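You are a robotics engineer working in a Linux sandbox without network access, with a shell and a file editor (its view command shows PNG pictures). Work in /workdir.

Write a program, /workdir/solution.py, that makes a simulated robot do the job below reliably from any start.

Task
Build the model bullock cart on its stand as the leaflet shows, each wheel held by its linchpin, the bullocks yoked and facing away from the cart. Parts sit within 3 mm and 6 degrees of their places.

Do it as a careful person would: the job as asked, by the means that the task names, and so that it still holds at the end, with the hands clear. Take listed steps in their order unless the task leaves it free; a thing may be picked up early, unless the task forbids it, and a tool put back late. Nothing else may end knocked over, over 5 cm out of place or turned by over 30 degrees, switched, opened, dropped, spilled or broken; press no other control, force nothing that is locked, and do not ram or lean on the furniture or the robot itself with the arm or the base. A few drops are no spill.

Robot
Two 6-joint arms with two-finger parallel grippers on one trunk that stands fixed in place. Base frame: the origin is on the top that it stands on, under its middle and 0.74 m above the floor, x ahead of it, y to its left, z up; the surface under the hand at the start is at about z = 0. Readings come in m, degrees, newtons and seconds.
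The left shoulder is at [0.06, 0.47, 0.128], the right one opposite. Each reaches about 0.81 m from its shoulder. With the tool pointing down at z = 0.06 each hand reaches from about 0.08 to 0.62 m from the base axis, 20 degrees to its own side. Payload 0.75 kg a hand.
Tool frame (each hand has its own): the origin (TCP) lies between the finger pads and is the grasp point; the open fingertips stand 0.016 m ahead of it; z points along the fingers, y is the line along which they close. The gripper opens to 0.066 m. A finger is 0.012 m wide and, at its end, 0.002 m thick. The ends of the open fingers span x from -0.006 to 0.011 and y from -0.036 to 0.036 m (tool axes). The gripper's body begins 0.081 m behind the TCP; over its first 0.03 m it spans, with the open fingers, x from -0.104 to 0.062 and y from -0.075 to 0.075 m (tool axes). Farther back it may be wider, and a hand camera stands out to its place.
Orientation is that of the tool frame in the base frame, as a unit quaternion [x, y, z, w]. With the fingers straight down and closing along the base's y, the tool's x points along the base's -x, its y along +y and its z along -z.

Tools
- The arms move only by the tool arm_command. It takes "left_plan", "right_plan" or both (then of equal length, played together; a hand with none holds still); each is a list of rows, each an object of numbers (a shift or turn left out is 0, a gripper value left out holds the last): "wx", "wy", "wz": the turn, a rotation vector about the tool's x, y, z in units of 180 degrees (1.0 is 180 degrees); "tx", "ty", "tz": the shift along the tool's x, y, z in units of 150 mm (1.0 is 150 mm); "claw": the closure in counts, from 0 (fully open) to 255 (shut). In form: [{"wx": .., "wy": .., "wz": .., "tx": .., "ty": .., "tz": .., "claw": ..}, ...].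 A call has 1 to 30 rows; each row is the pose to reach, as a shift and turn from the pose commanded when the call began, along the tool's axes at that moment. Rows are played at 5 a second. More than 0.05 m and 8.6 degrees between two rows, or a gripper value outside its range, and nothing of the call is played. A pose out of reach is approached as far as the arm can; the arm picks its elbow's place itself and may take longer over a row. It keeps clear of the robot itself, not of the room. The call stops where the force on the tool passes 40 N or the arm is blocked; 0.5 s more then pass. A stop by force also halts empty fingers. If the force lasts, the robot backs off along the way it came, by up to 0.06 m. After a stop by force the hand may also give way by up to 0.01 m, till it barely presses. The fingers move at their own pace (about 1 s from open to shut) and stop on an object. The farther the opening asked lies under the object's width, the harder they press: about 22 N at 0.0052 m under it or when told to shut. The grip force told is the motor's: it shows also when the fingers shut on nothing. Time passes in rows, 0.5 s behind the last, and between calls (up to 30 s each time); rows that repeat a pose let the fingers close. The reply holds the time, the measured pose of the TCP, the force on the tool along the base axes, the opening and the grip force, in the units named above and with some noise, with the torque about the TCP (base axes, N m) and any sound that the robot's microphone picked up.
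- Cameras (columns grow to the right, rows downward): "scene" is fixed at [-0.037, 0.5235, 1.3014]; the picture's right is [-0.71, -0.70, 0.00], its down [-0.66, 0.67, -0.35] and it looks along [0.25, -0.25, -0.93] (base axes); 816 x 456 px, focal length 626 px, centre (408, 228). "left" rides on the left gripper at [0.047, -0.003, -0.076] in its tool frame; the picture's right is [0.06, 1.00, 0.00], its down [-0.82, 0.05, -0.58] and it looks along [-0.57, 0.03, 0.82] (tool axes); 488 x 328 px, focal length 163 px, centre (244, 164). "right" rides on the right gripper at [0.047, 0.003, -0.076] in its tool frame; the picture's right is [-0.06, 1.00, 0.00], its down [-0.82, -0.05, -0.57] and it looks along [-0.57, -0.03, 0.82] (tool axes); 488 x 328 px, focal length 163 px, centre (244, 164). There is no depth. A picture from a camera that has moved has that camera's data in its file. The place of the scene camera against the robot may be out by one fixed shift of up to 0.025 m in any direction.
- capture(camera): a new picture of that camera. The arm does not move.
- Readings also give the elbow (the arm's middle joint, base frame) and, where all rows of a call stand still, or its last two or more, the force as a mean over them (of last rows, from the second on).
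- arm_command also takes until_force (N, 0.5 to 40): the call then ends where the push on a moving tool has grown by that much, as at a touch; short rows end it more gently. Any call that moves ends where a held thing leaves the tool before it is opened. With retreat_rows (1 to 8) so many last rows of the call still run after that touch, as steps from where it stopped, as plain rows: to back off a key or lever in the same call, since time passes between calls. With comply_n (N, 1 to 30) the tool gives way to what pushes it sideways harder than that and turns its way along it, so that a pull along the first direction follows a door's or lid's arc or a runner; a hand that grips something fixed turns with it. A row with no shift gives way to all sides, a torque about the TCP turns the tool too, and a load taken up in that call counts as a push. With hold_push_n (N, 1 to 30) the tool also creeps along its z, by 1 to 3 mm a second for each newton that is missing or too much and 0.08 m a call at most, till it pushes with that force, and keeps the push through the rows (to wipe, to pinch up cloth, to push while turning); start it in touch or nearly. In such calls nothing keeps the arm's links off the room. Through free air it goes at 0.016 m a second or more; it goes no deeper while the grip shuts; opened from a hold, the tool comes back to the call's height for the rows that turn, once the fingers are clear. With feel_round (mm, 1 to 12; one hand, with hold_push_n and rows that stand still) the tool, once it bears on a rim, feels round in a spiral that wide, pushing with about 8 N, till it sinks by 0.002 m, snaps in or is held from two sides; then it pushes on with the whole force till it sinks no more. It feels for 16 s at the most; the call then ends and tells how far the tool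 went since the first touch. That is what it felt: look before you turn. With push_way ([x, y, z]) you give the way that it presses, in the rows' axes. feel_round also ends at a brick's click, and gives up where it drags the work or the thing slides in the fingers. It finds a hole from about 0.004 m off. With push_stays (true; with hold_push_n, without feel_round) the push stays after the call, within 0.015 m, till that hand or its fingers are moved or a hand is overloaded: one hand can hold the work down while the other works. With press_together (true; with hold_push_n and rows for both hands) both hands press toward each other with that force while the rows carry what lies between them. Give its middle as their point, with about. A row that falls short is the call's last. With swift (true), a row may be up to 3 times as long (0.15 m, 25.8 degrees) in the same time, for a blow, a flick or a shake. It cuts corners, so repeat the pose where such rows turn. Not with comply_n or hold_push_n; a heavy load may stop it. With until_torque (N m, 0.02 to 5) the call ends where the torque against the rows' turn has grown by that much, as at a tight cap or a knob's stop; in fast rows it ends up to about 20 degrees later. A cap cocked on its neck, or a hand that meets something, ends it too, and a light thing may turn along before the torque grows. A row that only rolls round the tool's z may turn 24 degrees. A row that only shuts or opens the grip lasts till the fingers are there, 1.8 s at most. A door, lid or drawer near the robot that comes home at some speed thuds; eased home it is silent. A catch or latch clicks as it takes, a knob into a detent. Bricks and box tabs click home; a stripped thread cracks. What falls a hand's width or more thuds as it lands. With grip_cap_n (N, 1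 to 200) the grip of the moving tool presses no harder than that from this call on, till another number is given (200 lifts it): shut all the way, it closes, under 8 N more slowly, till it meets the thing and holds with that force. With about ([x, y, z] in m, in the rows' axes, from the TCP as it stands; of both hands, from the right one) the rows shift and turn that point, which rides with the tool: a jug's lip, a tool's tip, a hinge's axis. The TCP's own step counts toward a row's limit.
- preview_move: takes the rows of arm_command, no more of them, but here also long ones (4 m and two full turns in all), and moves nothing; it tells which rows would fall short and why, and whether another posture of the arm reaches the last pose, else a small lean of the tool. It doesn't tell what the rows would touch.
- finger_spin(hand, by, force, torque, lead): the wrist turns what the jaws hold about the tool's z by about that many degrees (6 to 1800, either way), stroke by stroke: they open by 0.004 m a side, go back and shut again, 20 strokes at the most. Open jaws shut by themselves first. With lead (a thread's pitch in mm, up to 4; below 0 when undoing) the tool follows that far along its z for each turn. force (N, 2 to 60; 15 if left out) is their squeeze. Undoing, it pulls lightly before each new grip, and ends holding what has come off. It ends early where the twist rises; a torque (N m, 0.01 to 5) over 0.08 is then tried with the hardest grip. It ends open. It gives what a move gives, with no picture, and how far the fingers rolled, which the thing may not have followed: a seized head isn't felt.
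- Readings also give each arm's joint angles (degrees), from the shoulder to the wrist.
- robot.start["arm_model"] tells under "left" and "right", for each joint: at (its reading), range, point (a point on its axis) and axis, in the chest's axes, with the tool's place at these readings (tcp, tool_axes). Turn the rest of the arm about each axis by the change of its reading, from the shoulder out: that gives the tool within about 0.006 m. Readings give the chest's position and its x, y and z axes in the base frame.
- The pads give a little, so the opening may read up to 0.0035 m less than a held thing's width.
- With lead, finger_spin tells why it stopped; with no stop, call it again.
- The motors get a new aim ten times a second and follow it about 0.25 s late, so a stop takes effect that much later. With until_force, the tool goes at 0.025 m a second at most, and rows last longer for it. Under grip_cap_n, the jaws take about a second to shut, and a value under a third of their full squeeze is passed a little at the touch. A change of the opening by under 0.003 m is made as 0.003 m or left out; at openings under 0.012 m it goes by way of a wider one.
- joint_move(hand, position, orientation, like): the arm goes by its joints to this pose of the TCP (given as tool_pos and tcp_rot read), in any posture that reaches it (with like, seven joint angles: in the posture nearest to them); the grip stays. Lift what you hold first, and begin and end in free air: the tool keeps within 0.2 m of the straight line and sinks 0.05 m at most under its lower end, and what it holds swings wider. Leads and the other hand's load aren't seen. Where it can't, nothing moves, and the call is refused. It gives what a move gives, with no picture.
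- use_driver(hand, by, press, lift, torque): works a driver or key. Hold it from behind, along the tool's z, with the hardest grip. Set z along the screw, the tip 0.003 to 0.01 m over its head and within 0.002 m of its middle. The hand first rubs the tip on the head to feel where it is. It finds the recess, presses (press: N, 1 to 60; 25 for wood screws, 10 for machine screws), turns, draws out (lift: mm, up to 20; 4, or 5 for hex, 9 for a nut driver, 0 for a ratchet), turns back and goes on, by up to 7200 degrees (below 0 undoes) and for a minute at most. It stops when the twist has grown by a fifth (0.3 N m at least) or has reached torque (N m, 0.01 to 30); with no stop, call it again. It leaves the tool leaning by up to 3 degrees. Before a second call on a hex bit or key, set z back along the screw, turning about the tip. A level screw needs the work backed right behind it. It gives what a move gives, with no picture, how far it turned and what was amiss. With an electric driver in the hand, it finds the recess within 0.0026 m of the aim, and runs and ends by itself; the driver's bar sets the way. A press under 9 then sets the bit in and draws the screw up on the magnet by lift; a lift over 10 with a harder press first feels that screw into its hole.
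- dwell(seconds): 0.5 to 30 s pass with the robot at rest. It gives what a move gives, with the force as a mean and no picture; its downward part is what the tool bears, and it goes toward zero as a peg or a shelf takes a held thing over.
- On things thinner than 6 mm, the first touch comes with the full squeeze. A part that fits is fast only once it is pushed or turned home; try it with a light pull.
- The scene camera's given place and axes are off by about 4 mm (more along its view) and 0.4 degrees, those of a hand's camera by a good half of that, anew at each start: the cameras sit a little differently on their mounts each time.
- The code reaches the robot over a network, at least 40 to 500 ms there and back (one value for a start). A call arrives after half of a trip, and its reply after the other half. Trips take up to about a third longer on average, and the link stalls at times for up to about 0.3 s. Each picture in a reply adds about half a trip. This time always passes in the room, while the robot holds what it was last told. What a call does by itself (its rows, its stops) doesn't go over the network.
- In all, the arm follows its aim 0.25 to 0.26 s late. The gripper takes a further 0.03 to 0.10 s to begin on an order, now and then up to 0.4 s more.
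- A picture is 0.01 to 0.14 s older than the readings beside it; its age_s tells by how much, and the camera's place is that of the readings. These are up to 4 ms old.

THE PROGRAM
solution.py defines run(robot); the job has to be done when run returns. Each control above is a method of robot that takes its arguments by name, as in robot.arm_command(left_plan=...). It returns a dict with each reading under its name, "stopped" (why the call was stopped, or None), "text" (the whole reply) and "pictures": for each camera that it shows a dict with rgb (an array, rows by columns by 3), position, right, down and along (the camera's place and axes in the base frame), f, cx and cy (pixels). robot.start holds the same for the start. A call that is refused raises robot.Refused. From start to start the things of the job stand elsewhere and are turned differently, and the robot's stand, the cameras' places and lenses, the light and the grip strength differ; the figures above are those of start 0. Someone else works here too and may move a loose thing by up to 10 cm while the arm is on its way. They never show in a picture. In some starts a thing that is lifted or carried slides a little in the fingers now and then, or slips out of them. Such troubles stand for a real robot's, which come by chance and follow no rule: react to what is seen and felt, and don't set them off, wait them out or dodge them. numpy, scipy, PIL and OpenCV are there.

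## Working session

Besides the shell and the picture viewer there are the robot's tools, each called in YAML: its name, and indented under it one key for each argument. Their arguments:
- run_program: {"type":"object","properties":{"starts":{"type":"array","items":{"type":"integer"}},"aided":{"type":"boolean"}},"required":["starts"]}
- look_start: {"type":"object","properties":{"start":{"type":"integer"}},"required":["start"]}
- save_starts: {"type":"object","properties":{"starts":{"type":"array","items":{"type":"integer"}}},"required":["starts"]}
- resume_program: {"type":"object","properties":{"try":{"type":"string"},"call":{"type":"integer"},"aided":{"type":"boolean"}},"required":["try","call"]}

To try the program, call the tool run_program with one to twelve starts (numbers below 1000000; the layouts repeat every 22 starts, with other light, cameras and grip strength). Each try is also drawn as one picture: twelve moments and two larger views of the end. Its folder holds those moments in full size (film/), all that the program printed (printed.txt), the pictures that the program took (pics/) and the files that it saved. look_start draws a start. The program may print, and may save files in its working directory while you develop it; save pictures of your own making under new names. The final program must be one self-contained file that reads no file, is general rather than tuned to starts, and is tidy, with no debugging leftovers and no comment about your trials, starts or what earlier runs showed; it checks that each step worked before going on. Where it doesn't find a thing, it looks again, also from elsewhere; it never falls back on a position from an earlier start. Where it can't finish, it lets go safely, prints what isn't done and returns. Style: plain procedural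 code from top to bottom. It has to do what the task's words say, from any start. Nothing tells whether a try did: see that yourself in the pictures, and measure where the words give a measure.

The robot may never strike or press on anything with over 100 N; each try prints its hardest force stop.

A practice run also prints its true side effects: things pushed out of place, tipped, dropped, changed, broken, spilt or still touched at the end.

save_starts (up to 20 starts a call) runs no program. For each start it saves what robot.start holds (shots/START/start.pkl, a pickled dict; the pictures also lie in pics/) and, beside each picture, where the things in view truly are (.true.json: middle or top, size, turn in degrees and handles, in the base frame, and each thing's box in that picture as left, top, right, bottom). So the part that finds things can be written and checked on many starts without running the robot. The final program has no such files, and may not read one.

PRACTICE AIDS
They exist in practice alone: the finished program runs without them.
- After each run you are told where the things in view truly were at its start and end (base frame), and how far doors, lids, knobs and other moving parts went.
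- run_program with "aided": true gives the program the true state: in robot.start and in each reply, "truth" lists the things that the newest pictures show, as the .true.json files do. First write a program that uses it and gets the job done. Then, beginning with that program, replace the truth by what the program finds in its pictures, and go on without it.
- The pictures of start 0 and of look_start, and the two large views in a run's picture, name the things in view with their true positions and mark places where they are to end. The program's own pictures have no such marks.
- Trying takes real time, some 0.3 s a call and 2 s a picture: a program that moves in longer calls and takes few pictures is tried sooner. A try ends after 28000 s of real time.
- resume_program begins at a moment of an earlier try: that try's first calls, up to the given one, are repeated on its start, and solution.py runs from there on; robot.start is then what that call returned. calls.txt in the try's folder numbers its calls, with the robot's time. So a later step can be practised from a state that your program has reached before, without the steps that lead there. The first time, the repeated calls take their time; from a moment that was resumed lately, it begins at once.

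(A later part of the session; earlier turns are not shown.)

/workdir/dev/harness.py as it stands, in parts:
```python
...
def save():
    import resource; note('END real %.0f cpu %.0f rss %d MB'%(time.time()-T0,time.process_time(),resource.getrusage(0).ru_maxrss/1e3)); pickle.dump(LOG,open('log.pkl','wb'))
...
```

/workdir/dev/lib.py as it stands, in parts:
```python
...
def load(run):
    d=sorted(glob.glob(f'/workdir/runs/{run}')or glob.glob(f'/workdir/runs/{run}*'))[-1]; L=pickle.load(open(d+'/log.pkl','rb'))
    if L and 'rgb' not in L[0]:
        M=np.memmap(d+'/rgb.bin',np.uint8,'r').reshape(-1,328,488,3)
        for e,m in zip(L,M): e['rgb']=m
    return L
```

View /tmp/lp1.png

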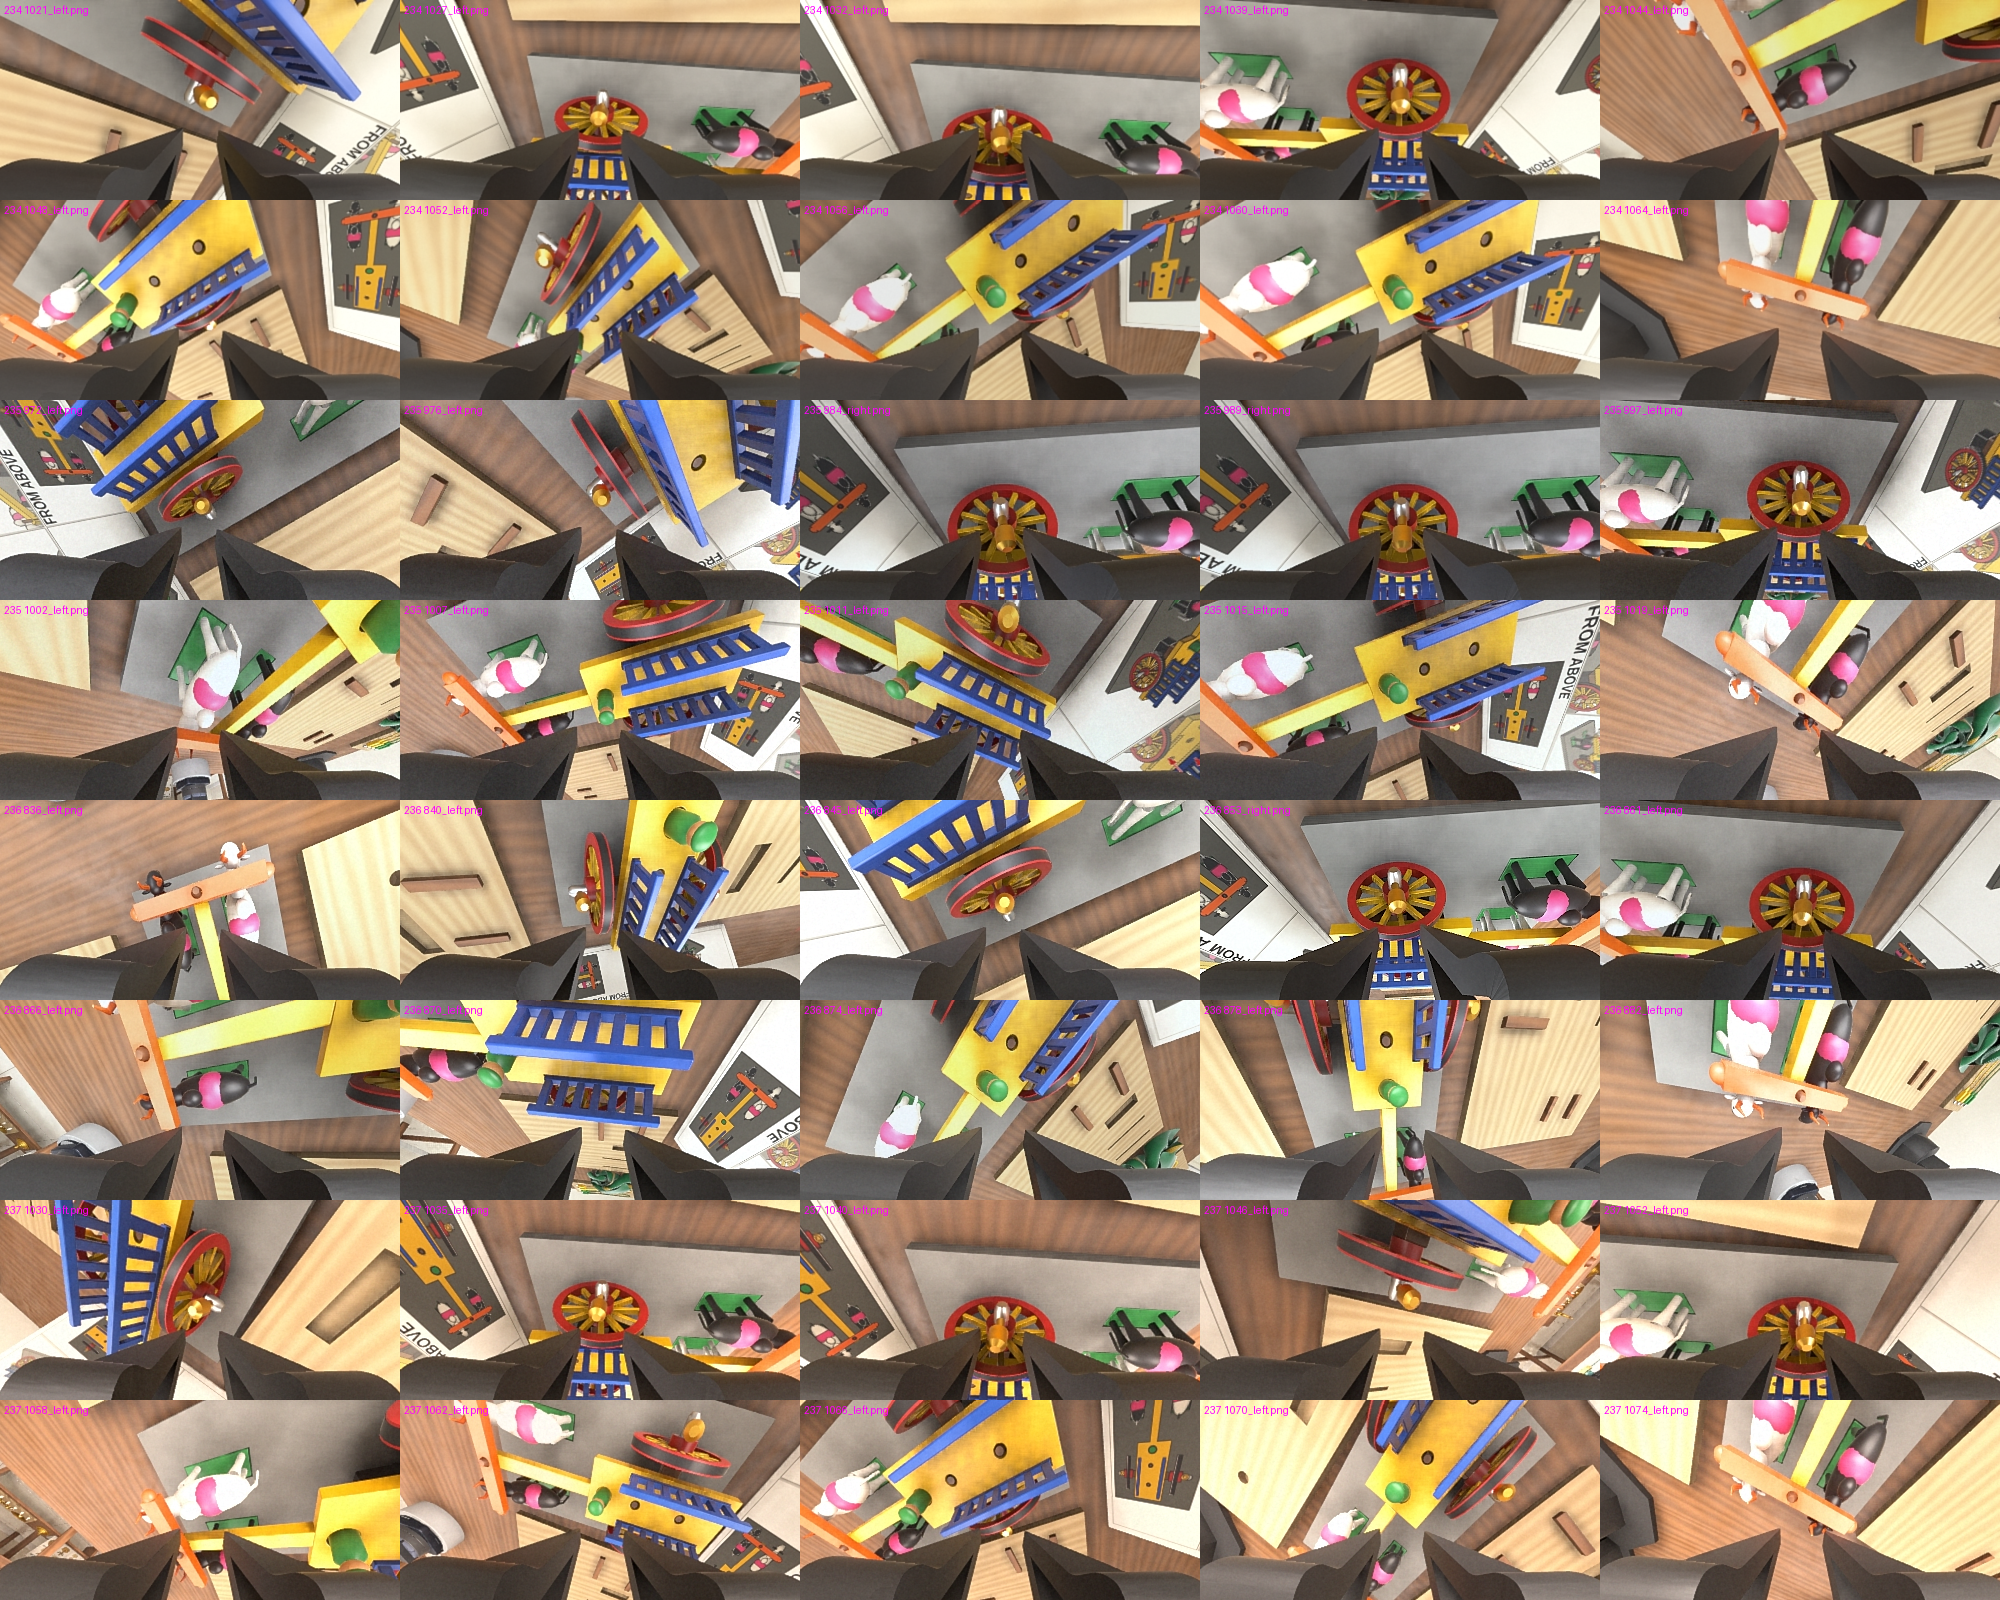

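View /tmp/lp2.png

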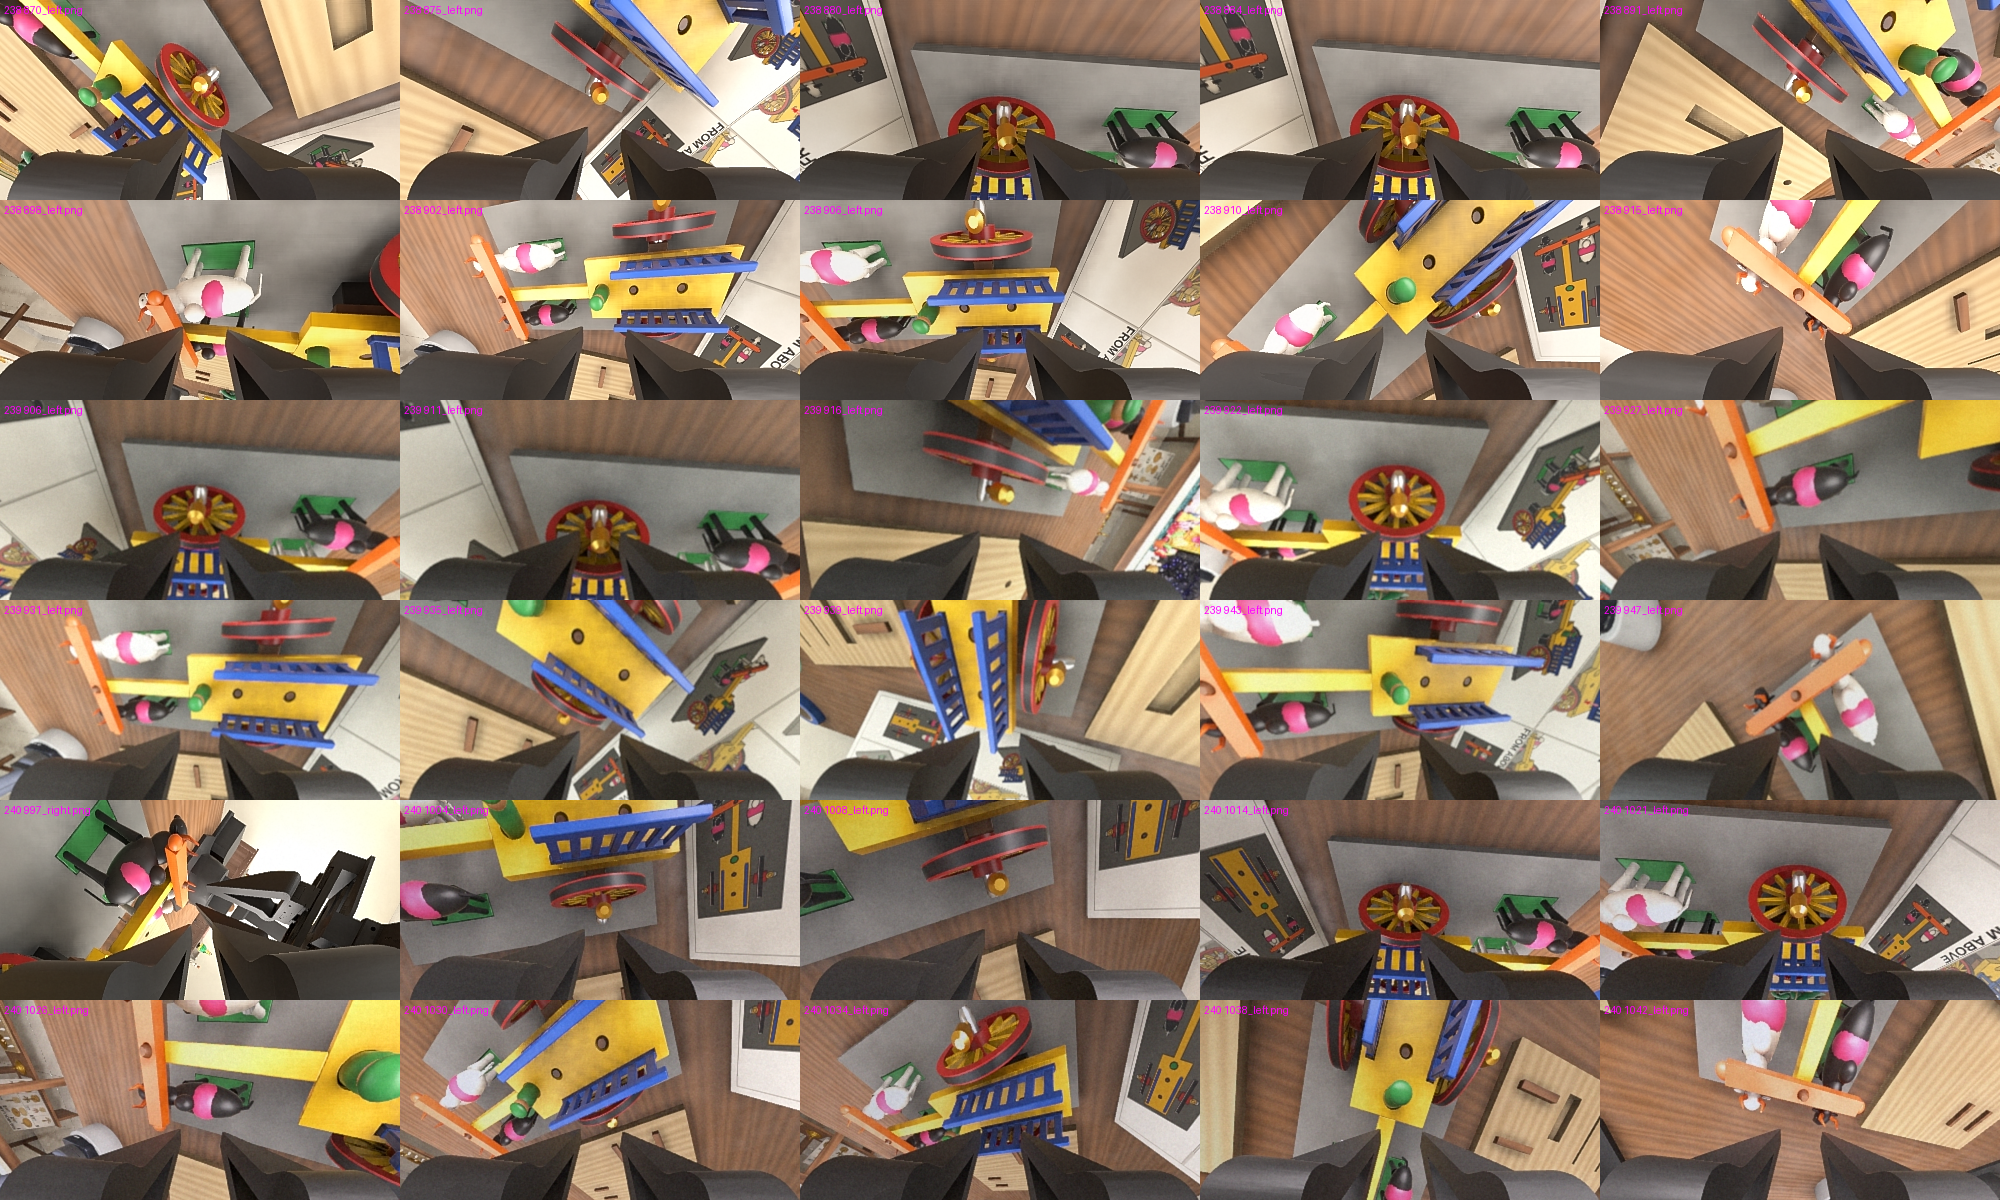

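View /tmp/lp3.png

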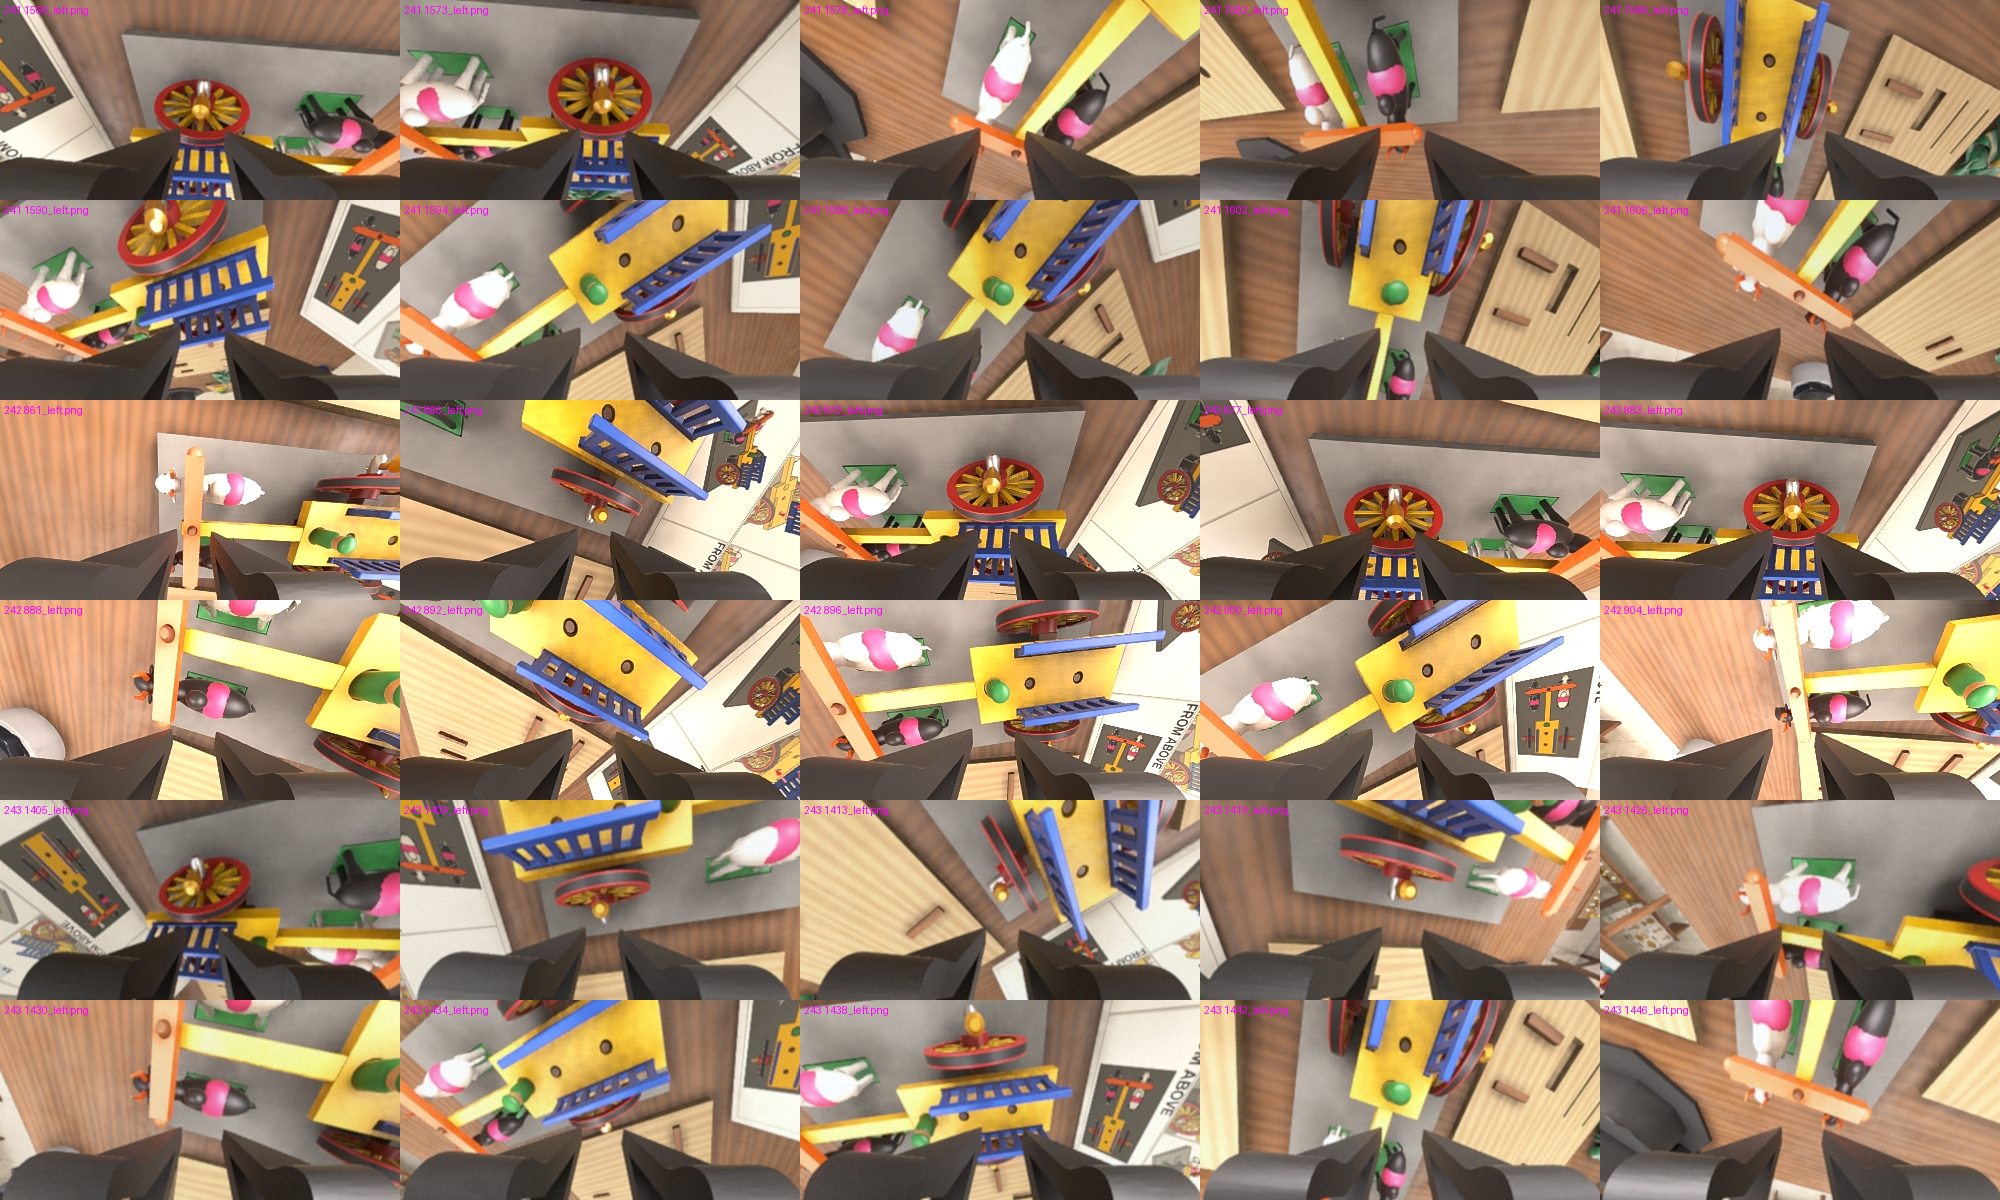

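```bash
cd /workdir; cat > /tmp/m.py <<'EOF'
from PIL import Image, ImageDraw
import glob,os,json,numpy as np
num=lambda f:int(os.path.basename(f).split('_')[0])
sel=[]
for f in sorted(glob.glob('/workdir/runs/113_start241/pics/*_right.png'),key=num):
    d=json.load(open(f[:-3]+'json')); p=np.array(d['position'])
    if p[1]<-0.05: sel.append((f,p))
print(len(sel),[(num(f),tuple((p*1e3).round().astype(int).tolist())) for f,p in sel])
sel=[sel[round(i*(len(sel)-1)/29)] for i in range(30)] if len(sel)>30 else sel
im=Image.new('RGB',(6*325,5*218))
for i,(f,p) in enumerate(sel):
    q=Image.open(f).convert('RGB').resize((325,218),Image.LANCZOS); ImageDraw.Draw(q).text((2,2),os.path.basename(f)[:-4],fill=(255,0,255)); im.paste(q,(i%6*325,i//6*218))
im.save('/tmp/m.png')
EOF
python3 /tmp/m.py
```

```text
81 [(0, (273, -145, 297)), (9, (272, -146, 298)), (12, (272, -146, 298)), (26, (330, -73, 231)), (28, (396, -83, 272)), (31, (411, -173, 244)), (33, (250, -185, 282)), (64, (385, -332, 185)), (205, (369, -148, 300)), (209, (396, -152, 243)), (211, (394, -143, 241)), (213, (391, -123, 238)), (219, (391, -123, 238)), (225, (354, -111, 249)), (242, (355, -139, 271)), (259, (296, -56, 222)), (888, (406, -150, 164)), (961, (335, -86, 190)), (988, (377, -259, 124)), (992, (394, -169, 178)), (994, (393, -169, 157)), (996, (394, -169, 134)), (999, (394, -169, 162)), (1001, (324, -52, 313)), (1022, (320, -71, 348)), (1029, (320, -54, 258)), (1031, (298, -54, 235)), (1076, (355, -183, 145)), (1079, (361, -127, 183)), (1081, (360, -126, 161)), (1084, (360, -126, 138)), (1087, (359, -127, 166)), (1110, (345, -55, 316)), (1151, (289, -240, 161)), (1153, (276, -244, 158)), (1155, (279, -263, 203)), (1157, (295, -256, 210)), (1159, (310, -265, 191)), (1161, (370, -223, 257)), (1164, (356,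 -243, 193)), (1166, (264, -228, 236)), (1168, (376, -142, 231)), (1170, (264, -143, 216)), (1172, (335, -255, 217)), (1180, (274, -304, 184)), (1189, (301, -284, 228)), (1191, (177, -270, 240)), (1201, (309, -206, 205)), (1203, (197, -152, 231)), (1205, (268, -293, 225)), (1207, (233, -294, 194)), (1209, (262, -131, 195)), (1212, (334, -355, 130)), (1214, (336, -354, 116)), (1217, (317, -415, 180)), (1220, (312, -218, 155)), (1223, (327, -348, 131)), (1225, (329, -350, 119)), (1231, (330, -350, 97)), (1233, (328, -350, 98)), (1237, (311, -346, 165)), (1239, (374, -239, 167)), (1242, (289, -342, 134)), (1286, (239, -272, 168)), (1288, (251, -135, 198)), (1291, (285, -261, 128)), (1293, (236, -263, 158)), (1295, (371, -118, 204)), (1298, (356, -328, 115)), (1300, (333, -341, 163)), (1302, (290, -187, 187)), (1305, (304, -346, 135)), (1311, (304, -346, 134)), (1313, (304, -347, 135)), (1319, (361, -101, 232)), (1323, (305, -171, 253)), (1325, (371, -174, 244)), (1327, (356, -232, 266)), (1329, (256, -225, 258)), (1412, (341, -65, 164)), (1441, (240, -119, 152))]
```

View /tmp/m.png

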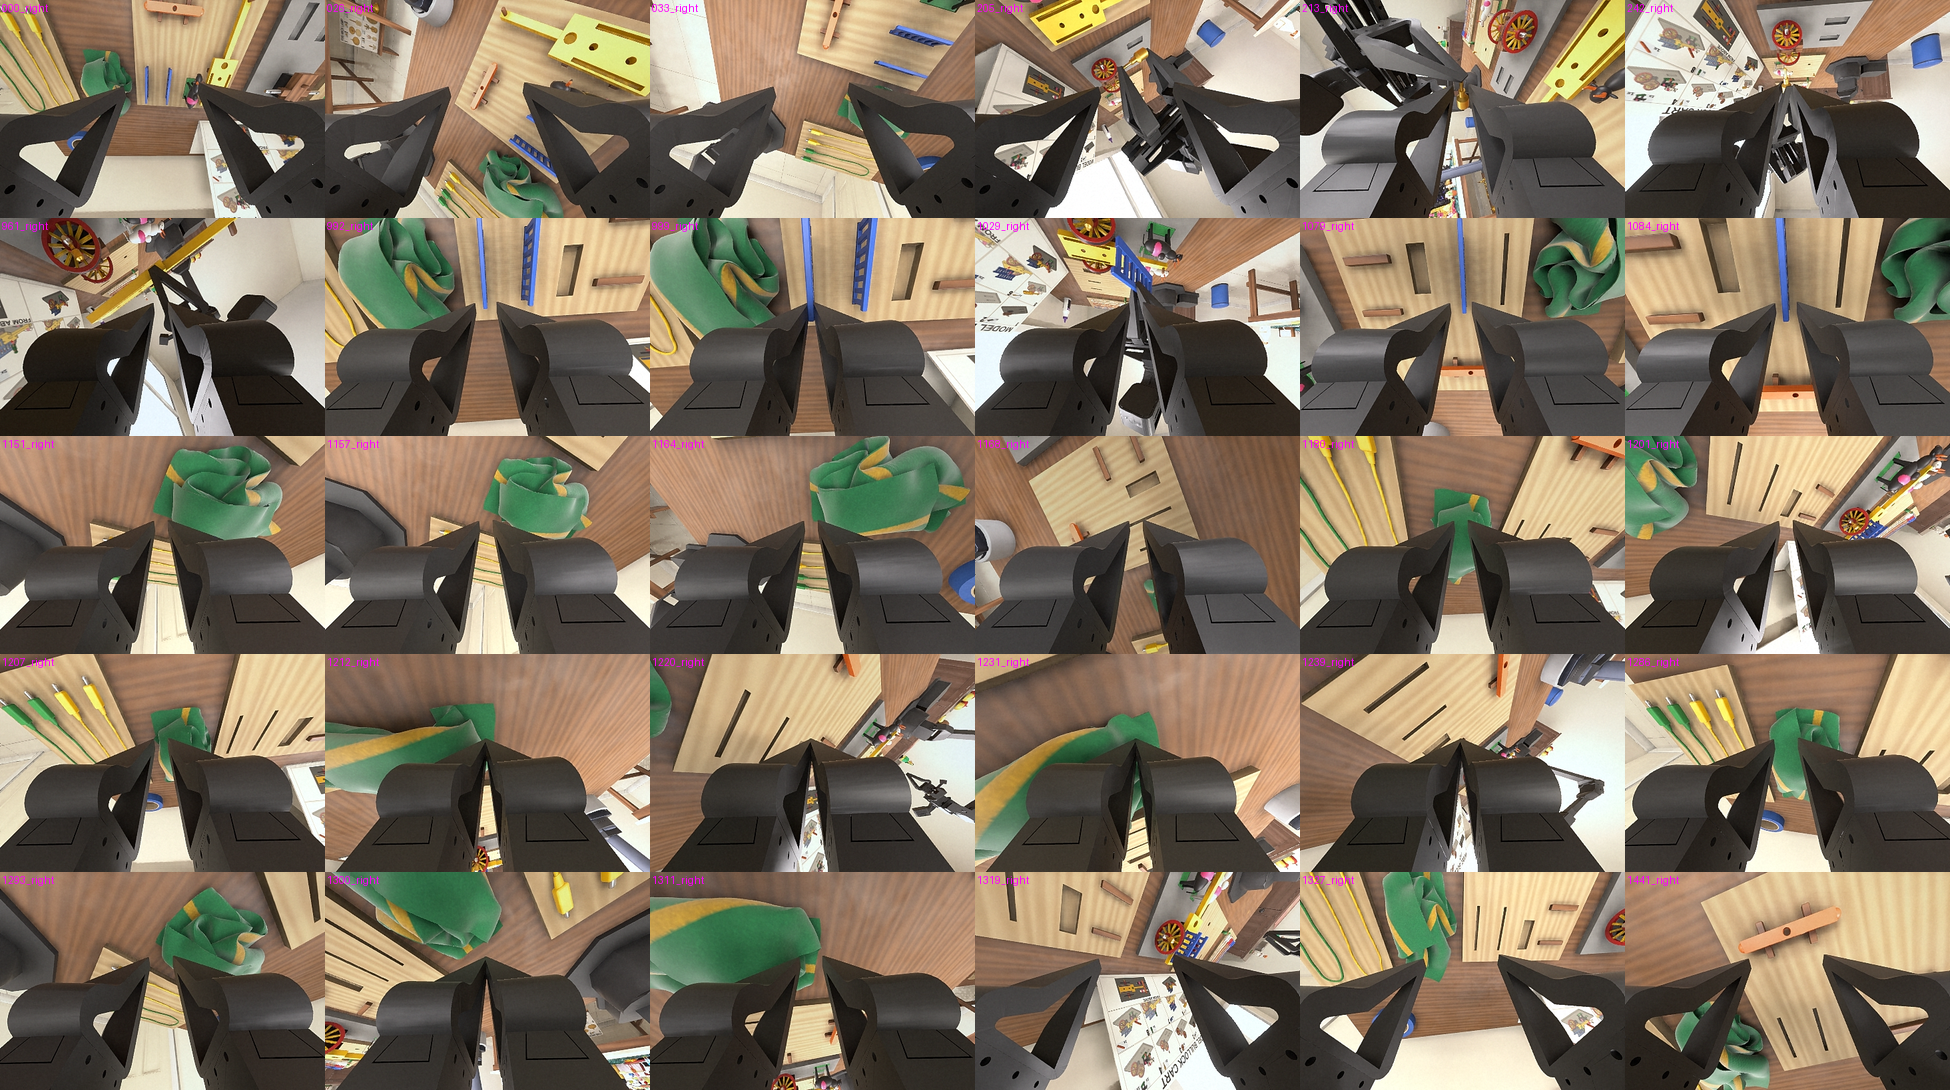

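```bash
cd /workdir; for s in 234 235 236 237 238 239 240 241 242 243; do echo -n "$s dwell $(grep -c dwell runs/113_start$s/calls.txt) last $(grep dwell runs/113_start$s/calls.txt | tail -1 | cut -d' ' -f1); "; done; cat > /tmp/m.py <<'EOF'
from PIL import Image, ImageDraw
import glob,os
num=lambda f:int(os.path.basename(f).split('_')[0])
fs=sorted(glob.glob('/workdir/runs/113_start243/pics/*t.png'),key=num); print(len(fs))
fs=[fs[round(i*(len(fs)-1)/155)] for i in range(156)]
im=Image.new('RGB',(12*166,13*100))
for i,f in enumerate(fs):
    p=Image.open(f).convert('RGB').crop((74,10,414,215)).resize((166,100),Image.LANCZOS); ImageDraw.Draw(p).text((2,2),os.path.basename(f)[:-4],fill=(255,0,255)); im.paste(p,(i%12*166,i//12*100))
im.save('/tmp/m.png')
EOF
python3 /tmp/m.py; cmp solution.py w/final_b.py && echo final
```

```text
234 dwell 13 last 256; 235 dwell 0 last ; 236 dwell 0 last ; 237 dwell 10 last 253; 238 dwell 0 last ; 239 dwell 0 last ; 240 dwell 0 last ; 241 dwell 47 last 648; 242 dwell 0 last ; 243 dwell 15 last 482; 526
final
```

View /tmp/m.png

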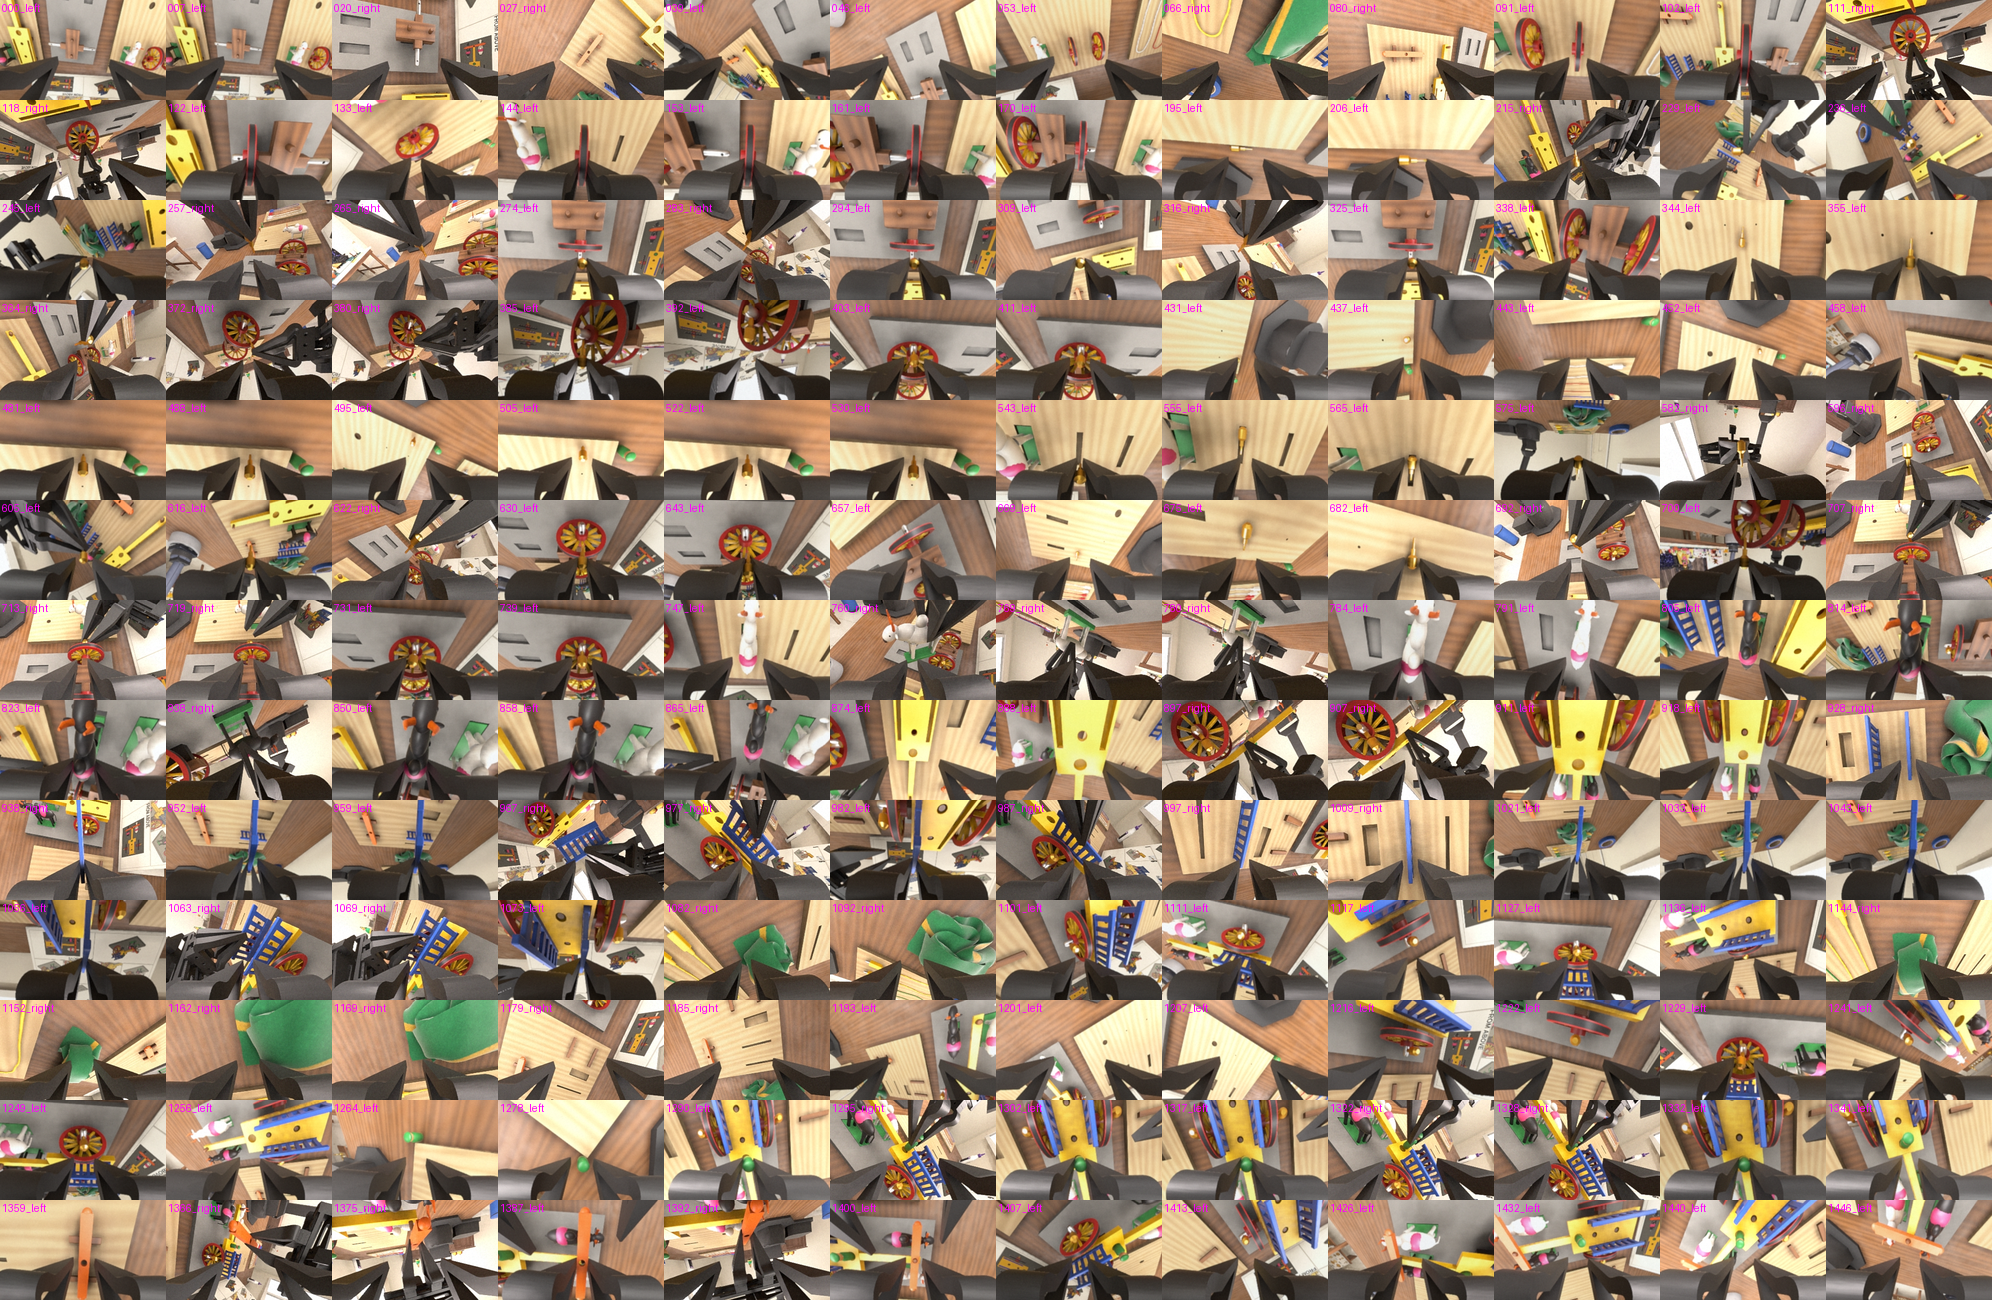

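```bash
cd /workdir; cat src/p6x_search.py | sed -n 1,215p; grep -n "^def is_sound" -A8 src/*.py | cut -d- -f3-
```

```text
# ---------------------------------------------------------------- finding things

WORK_AREA = np.array([(0.08, -0.34), (0.56, 0.72)])
SPOTS = np.array([(x, y, 0.02) for k, y in enumerate(np.linspace(-0.22, 0.62, 7)) for x in (0.21, 0.38)[::(-1) ** k]])
# The boards raise or sink what lies on them by about this much from a middle height.
SUPPORT = 10 * MM


def resting_poses(form, twins, rests):
    """The distinct ways in which a shape may lie on a level top, with its middle over the origin."""
    poses = []
    for rest, spin in itertools.product(rests, ROUND):
        axes = spin @ from_twist(np.r_[0, 0, 0, rest] * DEG)
        if all(abs((axes @ twins - other)[:, :3, :3]).max((1, 2)).min() > 0.01 for other in poses):
            lowest = apply(axes, form.corners)[:, 2].min()
            poses.append(frame(-apply(axes, form.middle) * (1, 1, 0) - lowest * Z) @ axes)
    return poses


def rays_through(picture, uv):
    return np.c_[(uv - picture.centre) / picture.f, np.ones(len(uv))]


def places_by_colour(picture, body, height, size):
    """Places at a height that the picture shows near the body's chief colour, where nothing known has it."""
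    camera = place_of(picture.arm.camera)
    mask = likeness(picture, body.form.solids[0].paint, 0.7) > 0.5
    rays = rays_through(picture, np.c_[columns, rows])
    ways = rays @ camera[:3, :3].T
    reach = (camera[2, 3] / np.maximum(-ways[:, 2], 0.01))[:, None]
    spots = (camera[:3, 3] + ways * reach)[:, :2]
    free = np.flatnonzero(((spots > WORK_AREA[0] - 0.05) & (spots < WORK_AREA[1] + 0.05)).all(1))
    for other in world.arms + world.things:
        if other.known and (other.form is body.form or other not in world.landmarks):
            free = free[~hidden(other.form, inv(camera) @ place_of(other), (rays * reach)[free], 2.5 / picture.f)]
    mask = np.zeros(mask.shape, np.uint8)
    mask[rows[free], columns[free]] = 1
    step = int(np.clip(size / 9, 1, 6))
    rows, columns = np.nonzero(cv2.dilate(mask, np.ones((int(0.7 * size) | 1,) * 2))[::step, ::step])
    ways = unit(rays_through(picture, step * np.c_[columns, rows])) @ camera[:3, :3].T
    places = camera[:3, 3] + ways * ((camera[2, 3] - height) / np.maximum(-ways[:, 2], 0.01))[:, None]
    near = norm(places - camera[:3, 3], axis=1) < 0.3 + 4 * body.form.radius
    return places[near & ((places[:, :2] > WORK_AREA[0]) & (places[:, :2] < WORK_AREA[1])).all(1)]


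def tossed_poses(part):
    """Some of the ways in which a part that fell may lie, leaning on other things or on top of them."""
    chance, poses = world.chance, []
    for rest in chance.choice(part.rests, 150):
        middle = apply(rest, part.form.middle)
        lean = from_twist(np.r_[0, 0, 0, chance.normal(size=3) * chance.uniform(5, 35) * DEG])
        poses.append(frame(middle + chance.choice([0.01, 0.03, 0.07]) * Z) @ lean @ frame(-middle) @ rest)
    return poses


def sightings(picture, body, rests):
    """A few poses, well apart, at which a picture may show a thing that rests in one of some ways."""
    camera, form, found = place_of(picture.arm.camera), body.form, []
    view, floor = inv(camera), SUPPORT * (body in world.parts)
    picture = dulled(picture) if form is PIN else picture
    heights = np.round([apply(rest, form.middle)[2] for rest in rests], 3)
    for height in set(heights):
        size = picture.f * form.radius / max(camera[2, 3] - max(height - 0.04, 0), 0.05)
        blur = int(np.clip(size / 12 + 0.5, 1, 5))
        places = places_by_colour(picture, body, floor + height, size) - height * Z
        cells = np.unique(np.round(unit(places - camera[:3, 3])[:, :2] / 0.35), axis=0, return_inverse=True)[1].ravel()
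        for cell, rest in itertools.product(set(cells), np.array(rests)[heights == height]):
            here = places[cells == cell]
            edges = outline(picture, form, view @ frame(here.mean(0)) @ rest, [own_hand(picture.arm)])
            if len(edges.uv) > 15:
                moves = np.tile(frame(), (len(here), 1, 1))
                moves[:, :3, 3] = (here - here.mean(0)) @ camera[:3, :3]
                scores = (merits(picture, thinned(edges, 100), moves, blur) - CHANCE_MERIT) * edges.weight.sum() ** 0.25
                found += [(scores[k], frame(here[k]) @ rest) for k in np.argsort(-scores)[:3]]
    poses, corners, apart = [], form.corners[::len(form.corners) // 8], 0.45 * form.radius
    for _, pose in sorted(found, key=lambda pair: -pair[0]):
        if all(norm(apply(pose, corners) - apply(other, corners), axis=1).max() > apart for other in poses):
            poses.append(pose)
        if len(poses) == 5:
            break
    return poses


def recall(postures):
    """Puts the arms, in thought, as they were when a picture was taken."""
    for arm, (joints, form) in zip(world.arms, postures):
        set_joints(arm, joints)
        arm.form = form


def put_at_rest(body, pose, lean, mm, degrees):
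    tilt, sunk = (lean, 6 + 0.6 * lean) if body in world.parts else (0.05, 0.3)
    put(body, pose, spread((mm, mm, sunk), (tilt, tilt, degrees)))


@lru_cache(300)
def guesses(picture, body, lean):
    """The best sightings of a thing in a picture, each with its fit; lean is how many degrees off level it may lie."""
    recall(picture.postures)
    found = []
    for pose in sightings(picture, body, body.rests if lean < 10 else tossed_poses(body)):
        put_at_rest(body, pose, lean, 3 + 0.04 * body.form.radius / MM, max(lean, 6))
        fit = fit_body(picture, body) if share_in_view(picture, body) > 0.55 else None
        if fit and fit.evidence > -0.4:
            found.append(Record(picture=picture, pose=pose, fit=fit, promise=fit.evidence * fit.merit + 1))
    return sorted(found, key=lambda guess: -guess.promise)[:3]


def try_out(body, guess, pictures, lean):
    """Takes a guess for true and follows it through the other pictures. Gives the evidence of each."""
    recall(guess.picture.postures)
    put_at_rest(body, guess.pose, lean, 40, 20)
    take_fit(guess.picture, body, guess.fit)
    loose, evidence, shown = body in world.parts, [guess.fit.evidence], []
    for picture in pictures:
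        recall(picture.postures)
        share, distance = share_in_view(picture, body), norm(middle_of(body) - place_of(picture.arm.camera)[:3, 3])
        if picture is not guess.picture and share > (0.6 if loose else 0.3) and distance < 0.3 + 3 * body.form.radius:
            shown.append((distance / share, picture))
    for _, picture in sorted(shown, key=itemgetter(0))[:4 if loose else 11]:
        recall(picture.postures)
        fit = fit_body(picture, body)
        if fit:
            evidence.append(fit.evidence)
            if is_sound(fit) and (loose or fit.merit > 0.6):
                take_fit(picture, body, fit)
    log_try(body, guess, evidence)
    return np.array(evidence)


def beliefs():
    return world.doubt.copy(), [dict(vars(body)) for body in world.bodies]


def believe(doubt, bodies):
    world.doubt = doubt.copy()
    for body, values in zip(world.bodies, bodies):
        vars(body).update(values)


def is_double(body):
    """Whether a thing has been put where another one of its kind is."""
    for other in world.things:
        if other.form is body.form and other.known and other is not body:
            apart = cKDTree(body.cover[:, :3]).query(apply(relative(body, other)[0], other.cover[:, :3]))[0]
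            return (apart < 2.5 * MM + 0.03 * body.form.radius).mean() > 0.3
    return False


def identify(body, pictures, lean, enough=1.0):
    """Puts a thing where some pictures bear out that it is. Failing that, gives the places worth a closer look."""
    now, before, trials = postures(), beliefs(), []
    found = [guess for picture in pictures for guess in guesses(picture, body, lean)]
    for guess in sorted(found, key=lambda guess: -guess.promise)[:8 if body in world.parts else 4]:
        believe(*before)
        evidence = try_out(body, guess, pictures, lean) - 9 * is_double(body)
        guess.promise = 0.85 * min(guess.promise, evidence.sum() + 1)
        trials.append(Record(evidence=evidence, place=middle_of(body), beliefs=beliefs()))
    trials.sort(key=lambda trial: -trial.evidence.sum())
    best = np.sort(trials[0].evidence)[::-1] if trials else []
    sure = len(best) > 1 and min(best[0], best[1] / 0.5, best.mean() / 0.4) > enough
    believe(*(trials[0].beliefs if sure else before))
    body.known, body.disputed = sure, sure and best[-1] < -1.5
    note("identify", body.name, body.known, best, trials[0].place / MM if trials else "")
    recall(now)
    return [trial.place for trial in trials if trial.evidence.sum() > 0]


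def pictures_of(point, arms, distance):
    """A picture of a point from above, with the first of some arms that gets there."""
    for arm in arms:
        with suppress(Setback):
            tools = views_of(arm, point, (distance, distance + 0.04), 0, 40)[0][:25]
            if len(tools):
                park(arm.other)
            if travel_to_any(arm, world.chance.permutation(tools)[:3]):
                return [take_picture(arm)]
    return []


def keep_above_the_unknown():
    heights = [apply(rest, body.form.corners)[:, 2].max() for body in world.landmarks + world.parts
               for rest in body.rests if not body.known]
    world.floor = max(heights, default=0) + SUPPORT


def find(body, pictures):
    """Looks from ever more places, adding to the pictures, until a thing is found."""
    body.known, looked, last = False, [-9 * Z], np.clip(middle_of(body), (*WORK_AREA[0], 0), (*WORK_AREA[1], 0.05))
    keep_above_the_unknown()
    for attempt in range(60):
        lean = (2, 6, 12)[attempt % 3] if attempt > 3 and body in world.parts else 2
        hunches = identify(body, pictures, lean, np.clip(1.3 - attempt / 25, 0.3, 1))
        if body.known:
            break
        hunches = [hunch for hunch in hunches if (norm(looked - hunch, axis=1) < 0.02).sum() < 3]
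        if hunches and attempt % 4 < 3:
            point, distance = hunches[0], world.floor + 0.1
        else:
            spots = np.vstack([last, SPOTS])
            visits = (norm(spots[:, None] - looked, axis=2) < 1e-6).sum(1)
            point, distance = spots[np.argmin(0.3 * visits + norm(spots - last, axis=1))], 0.2
        looked.append(point)
        pictures += pictures_of(point, free_arms(point), distance)
    world.floor, body.misses = 0, 0
    if not body.known:
        raise Defeat("the %s is nowhere to be seen" % body.name)


def forget():
    """Drops what earlier pictures told, except how the finished parts sit."""
    world.doubt *= np.kron(np.eye(len(world.doubt) // 6), np.ones((6, 6)))
src/p6_looking.py:98:def is_sound(fit):
    return bool(fit.count >= 15 and fit.surprise < 45 and fit.support > max(0.5, 0.48 - 0.55 * fit.evidence))


def outdoes(fit, other):
    """Whether a fit from farther afield is so much better that the body must have moved."""
    margin = 0.025 + 0.4 / len(fit.edges.uv) ** 0.5
    return fit.score > other.score + margin and (fit.support > other.support + 0.03 or not is_sound(other))
```

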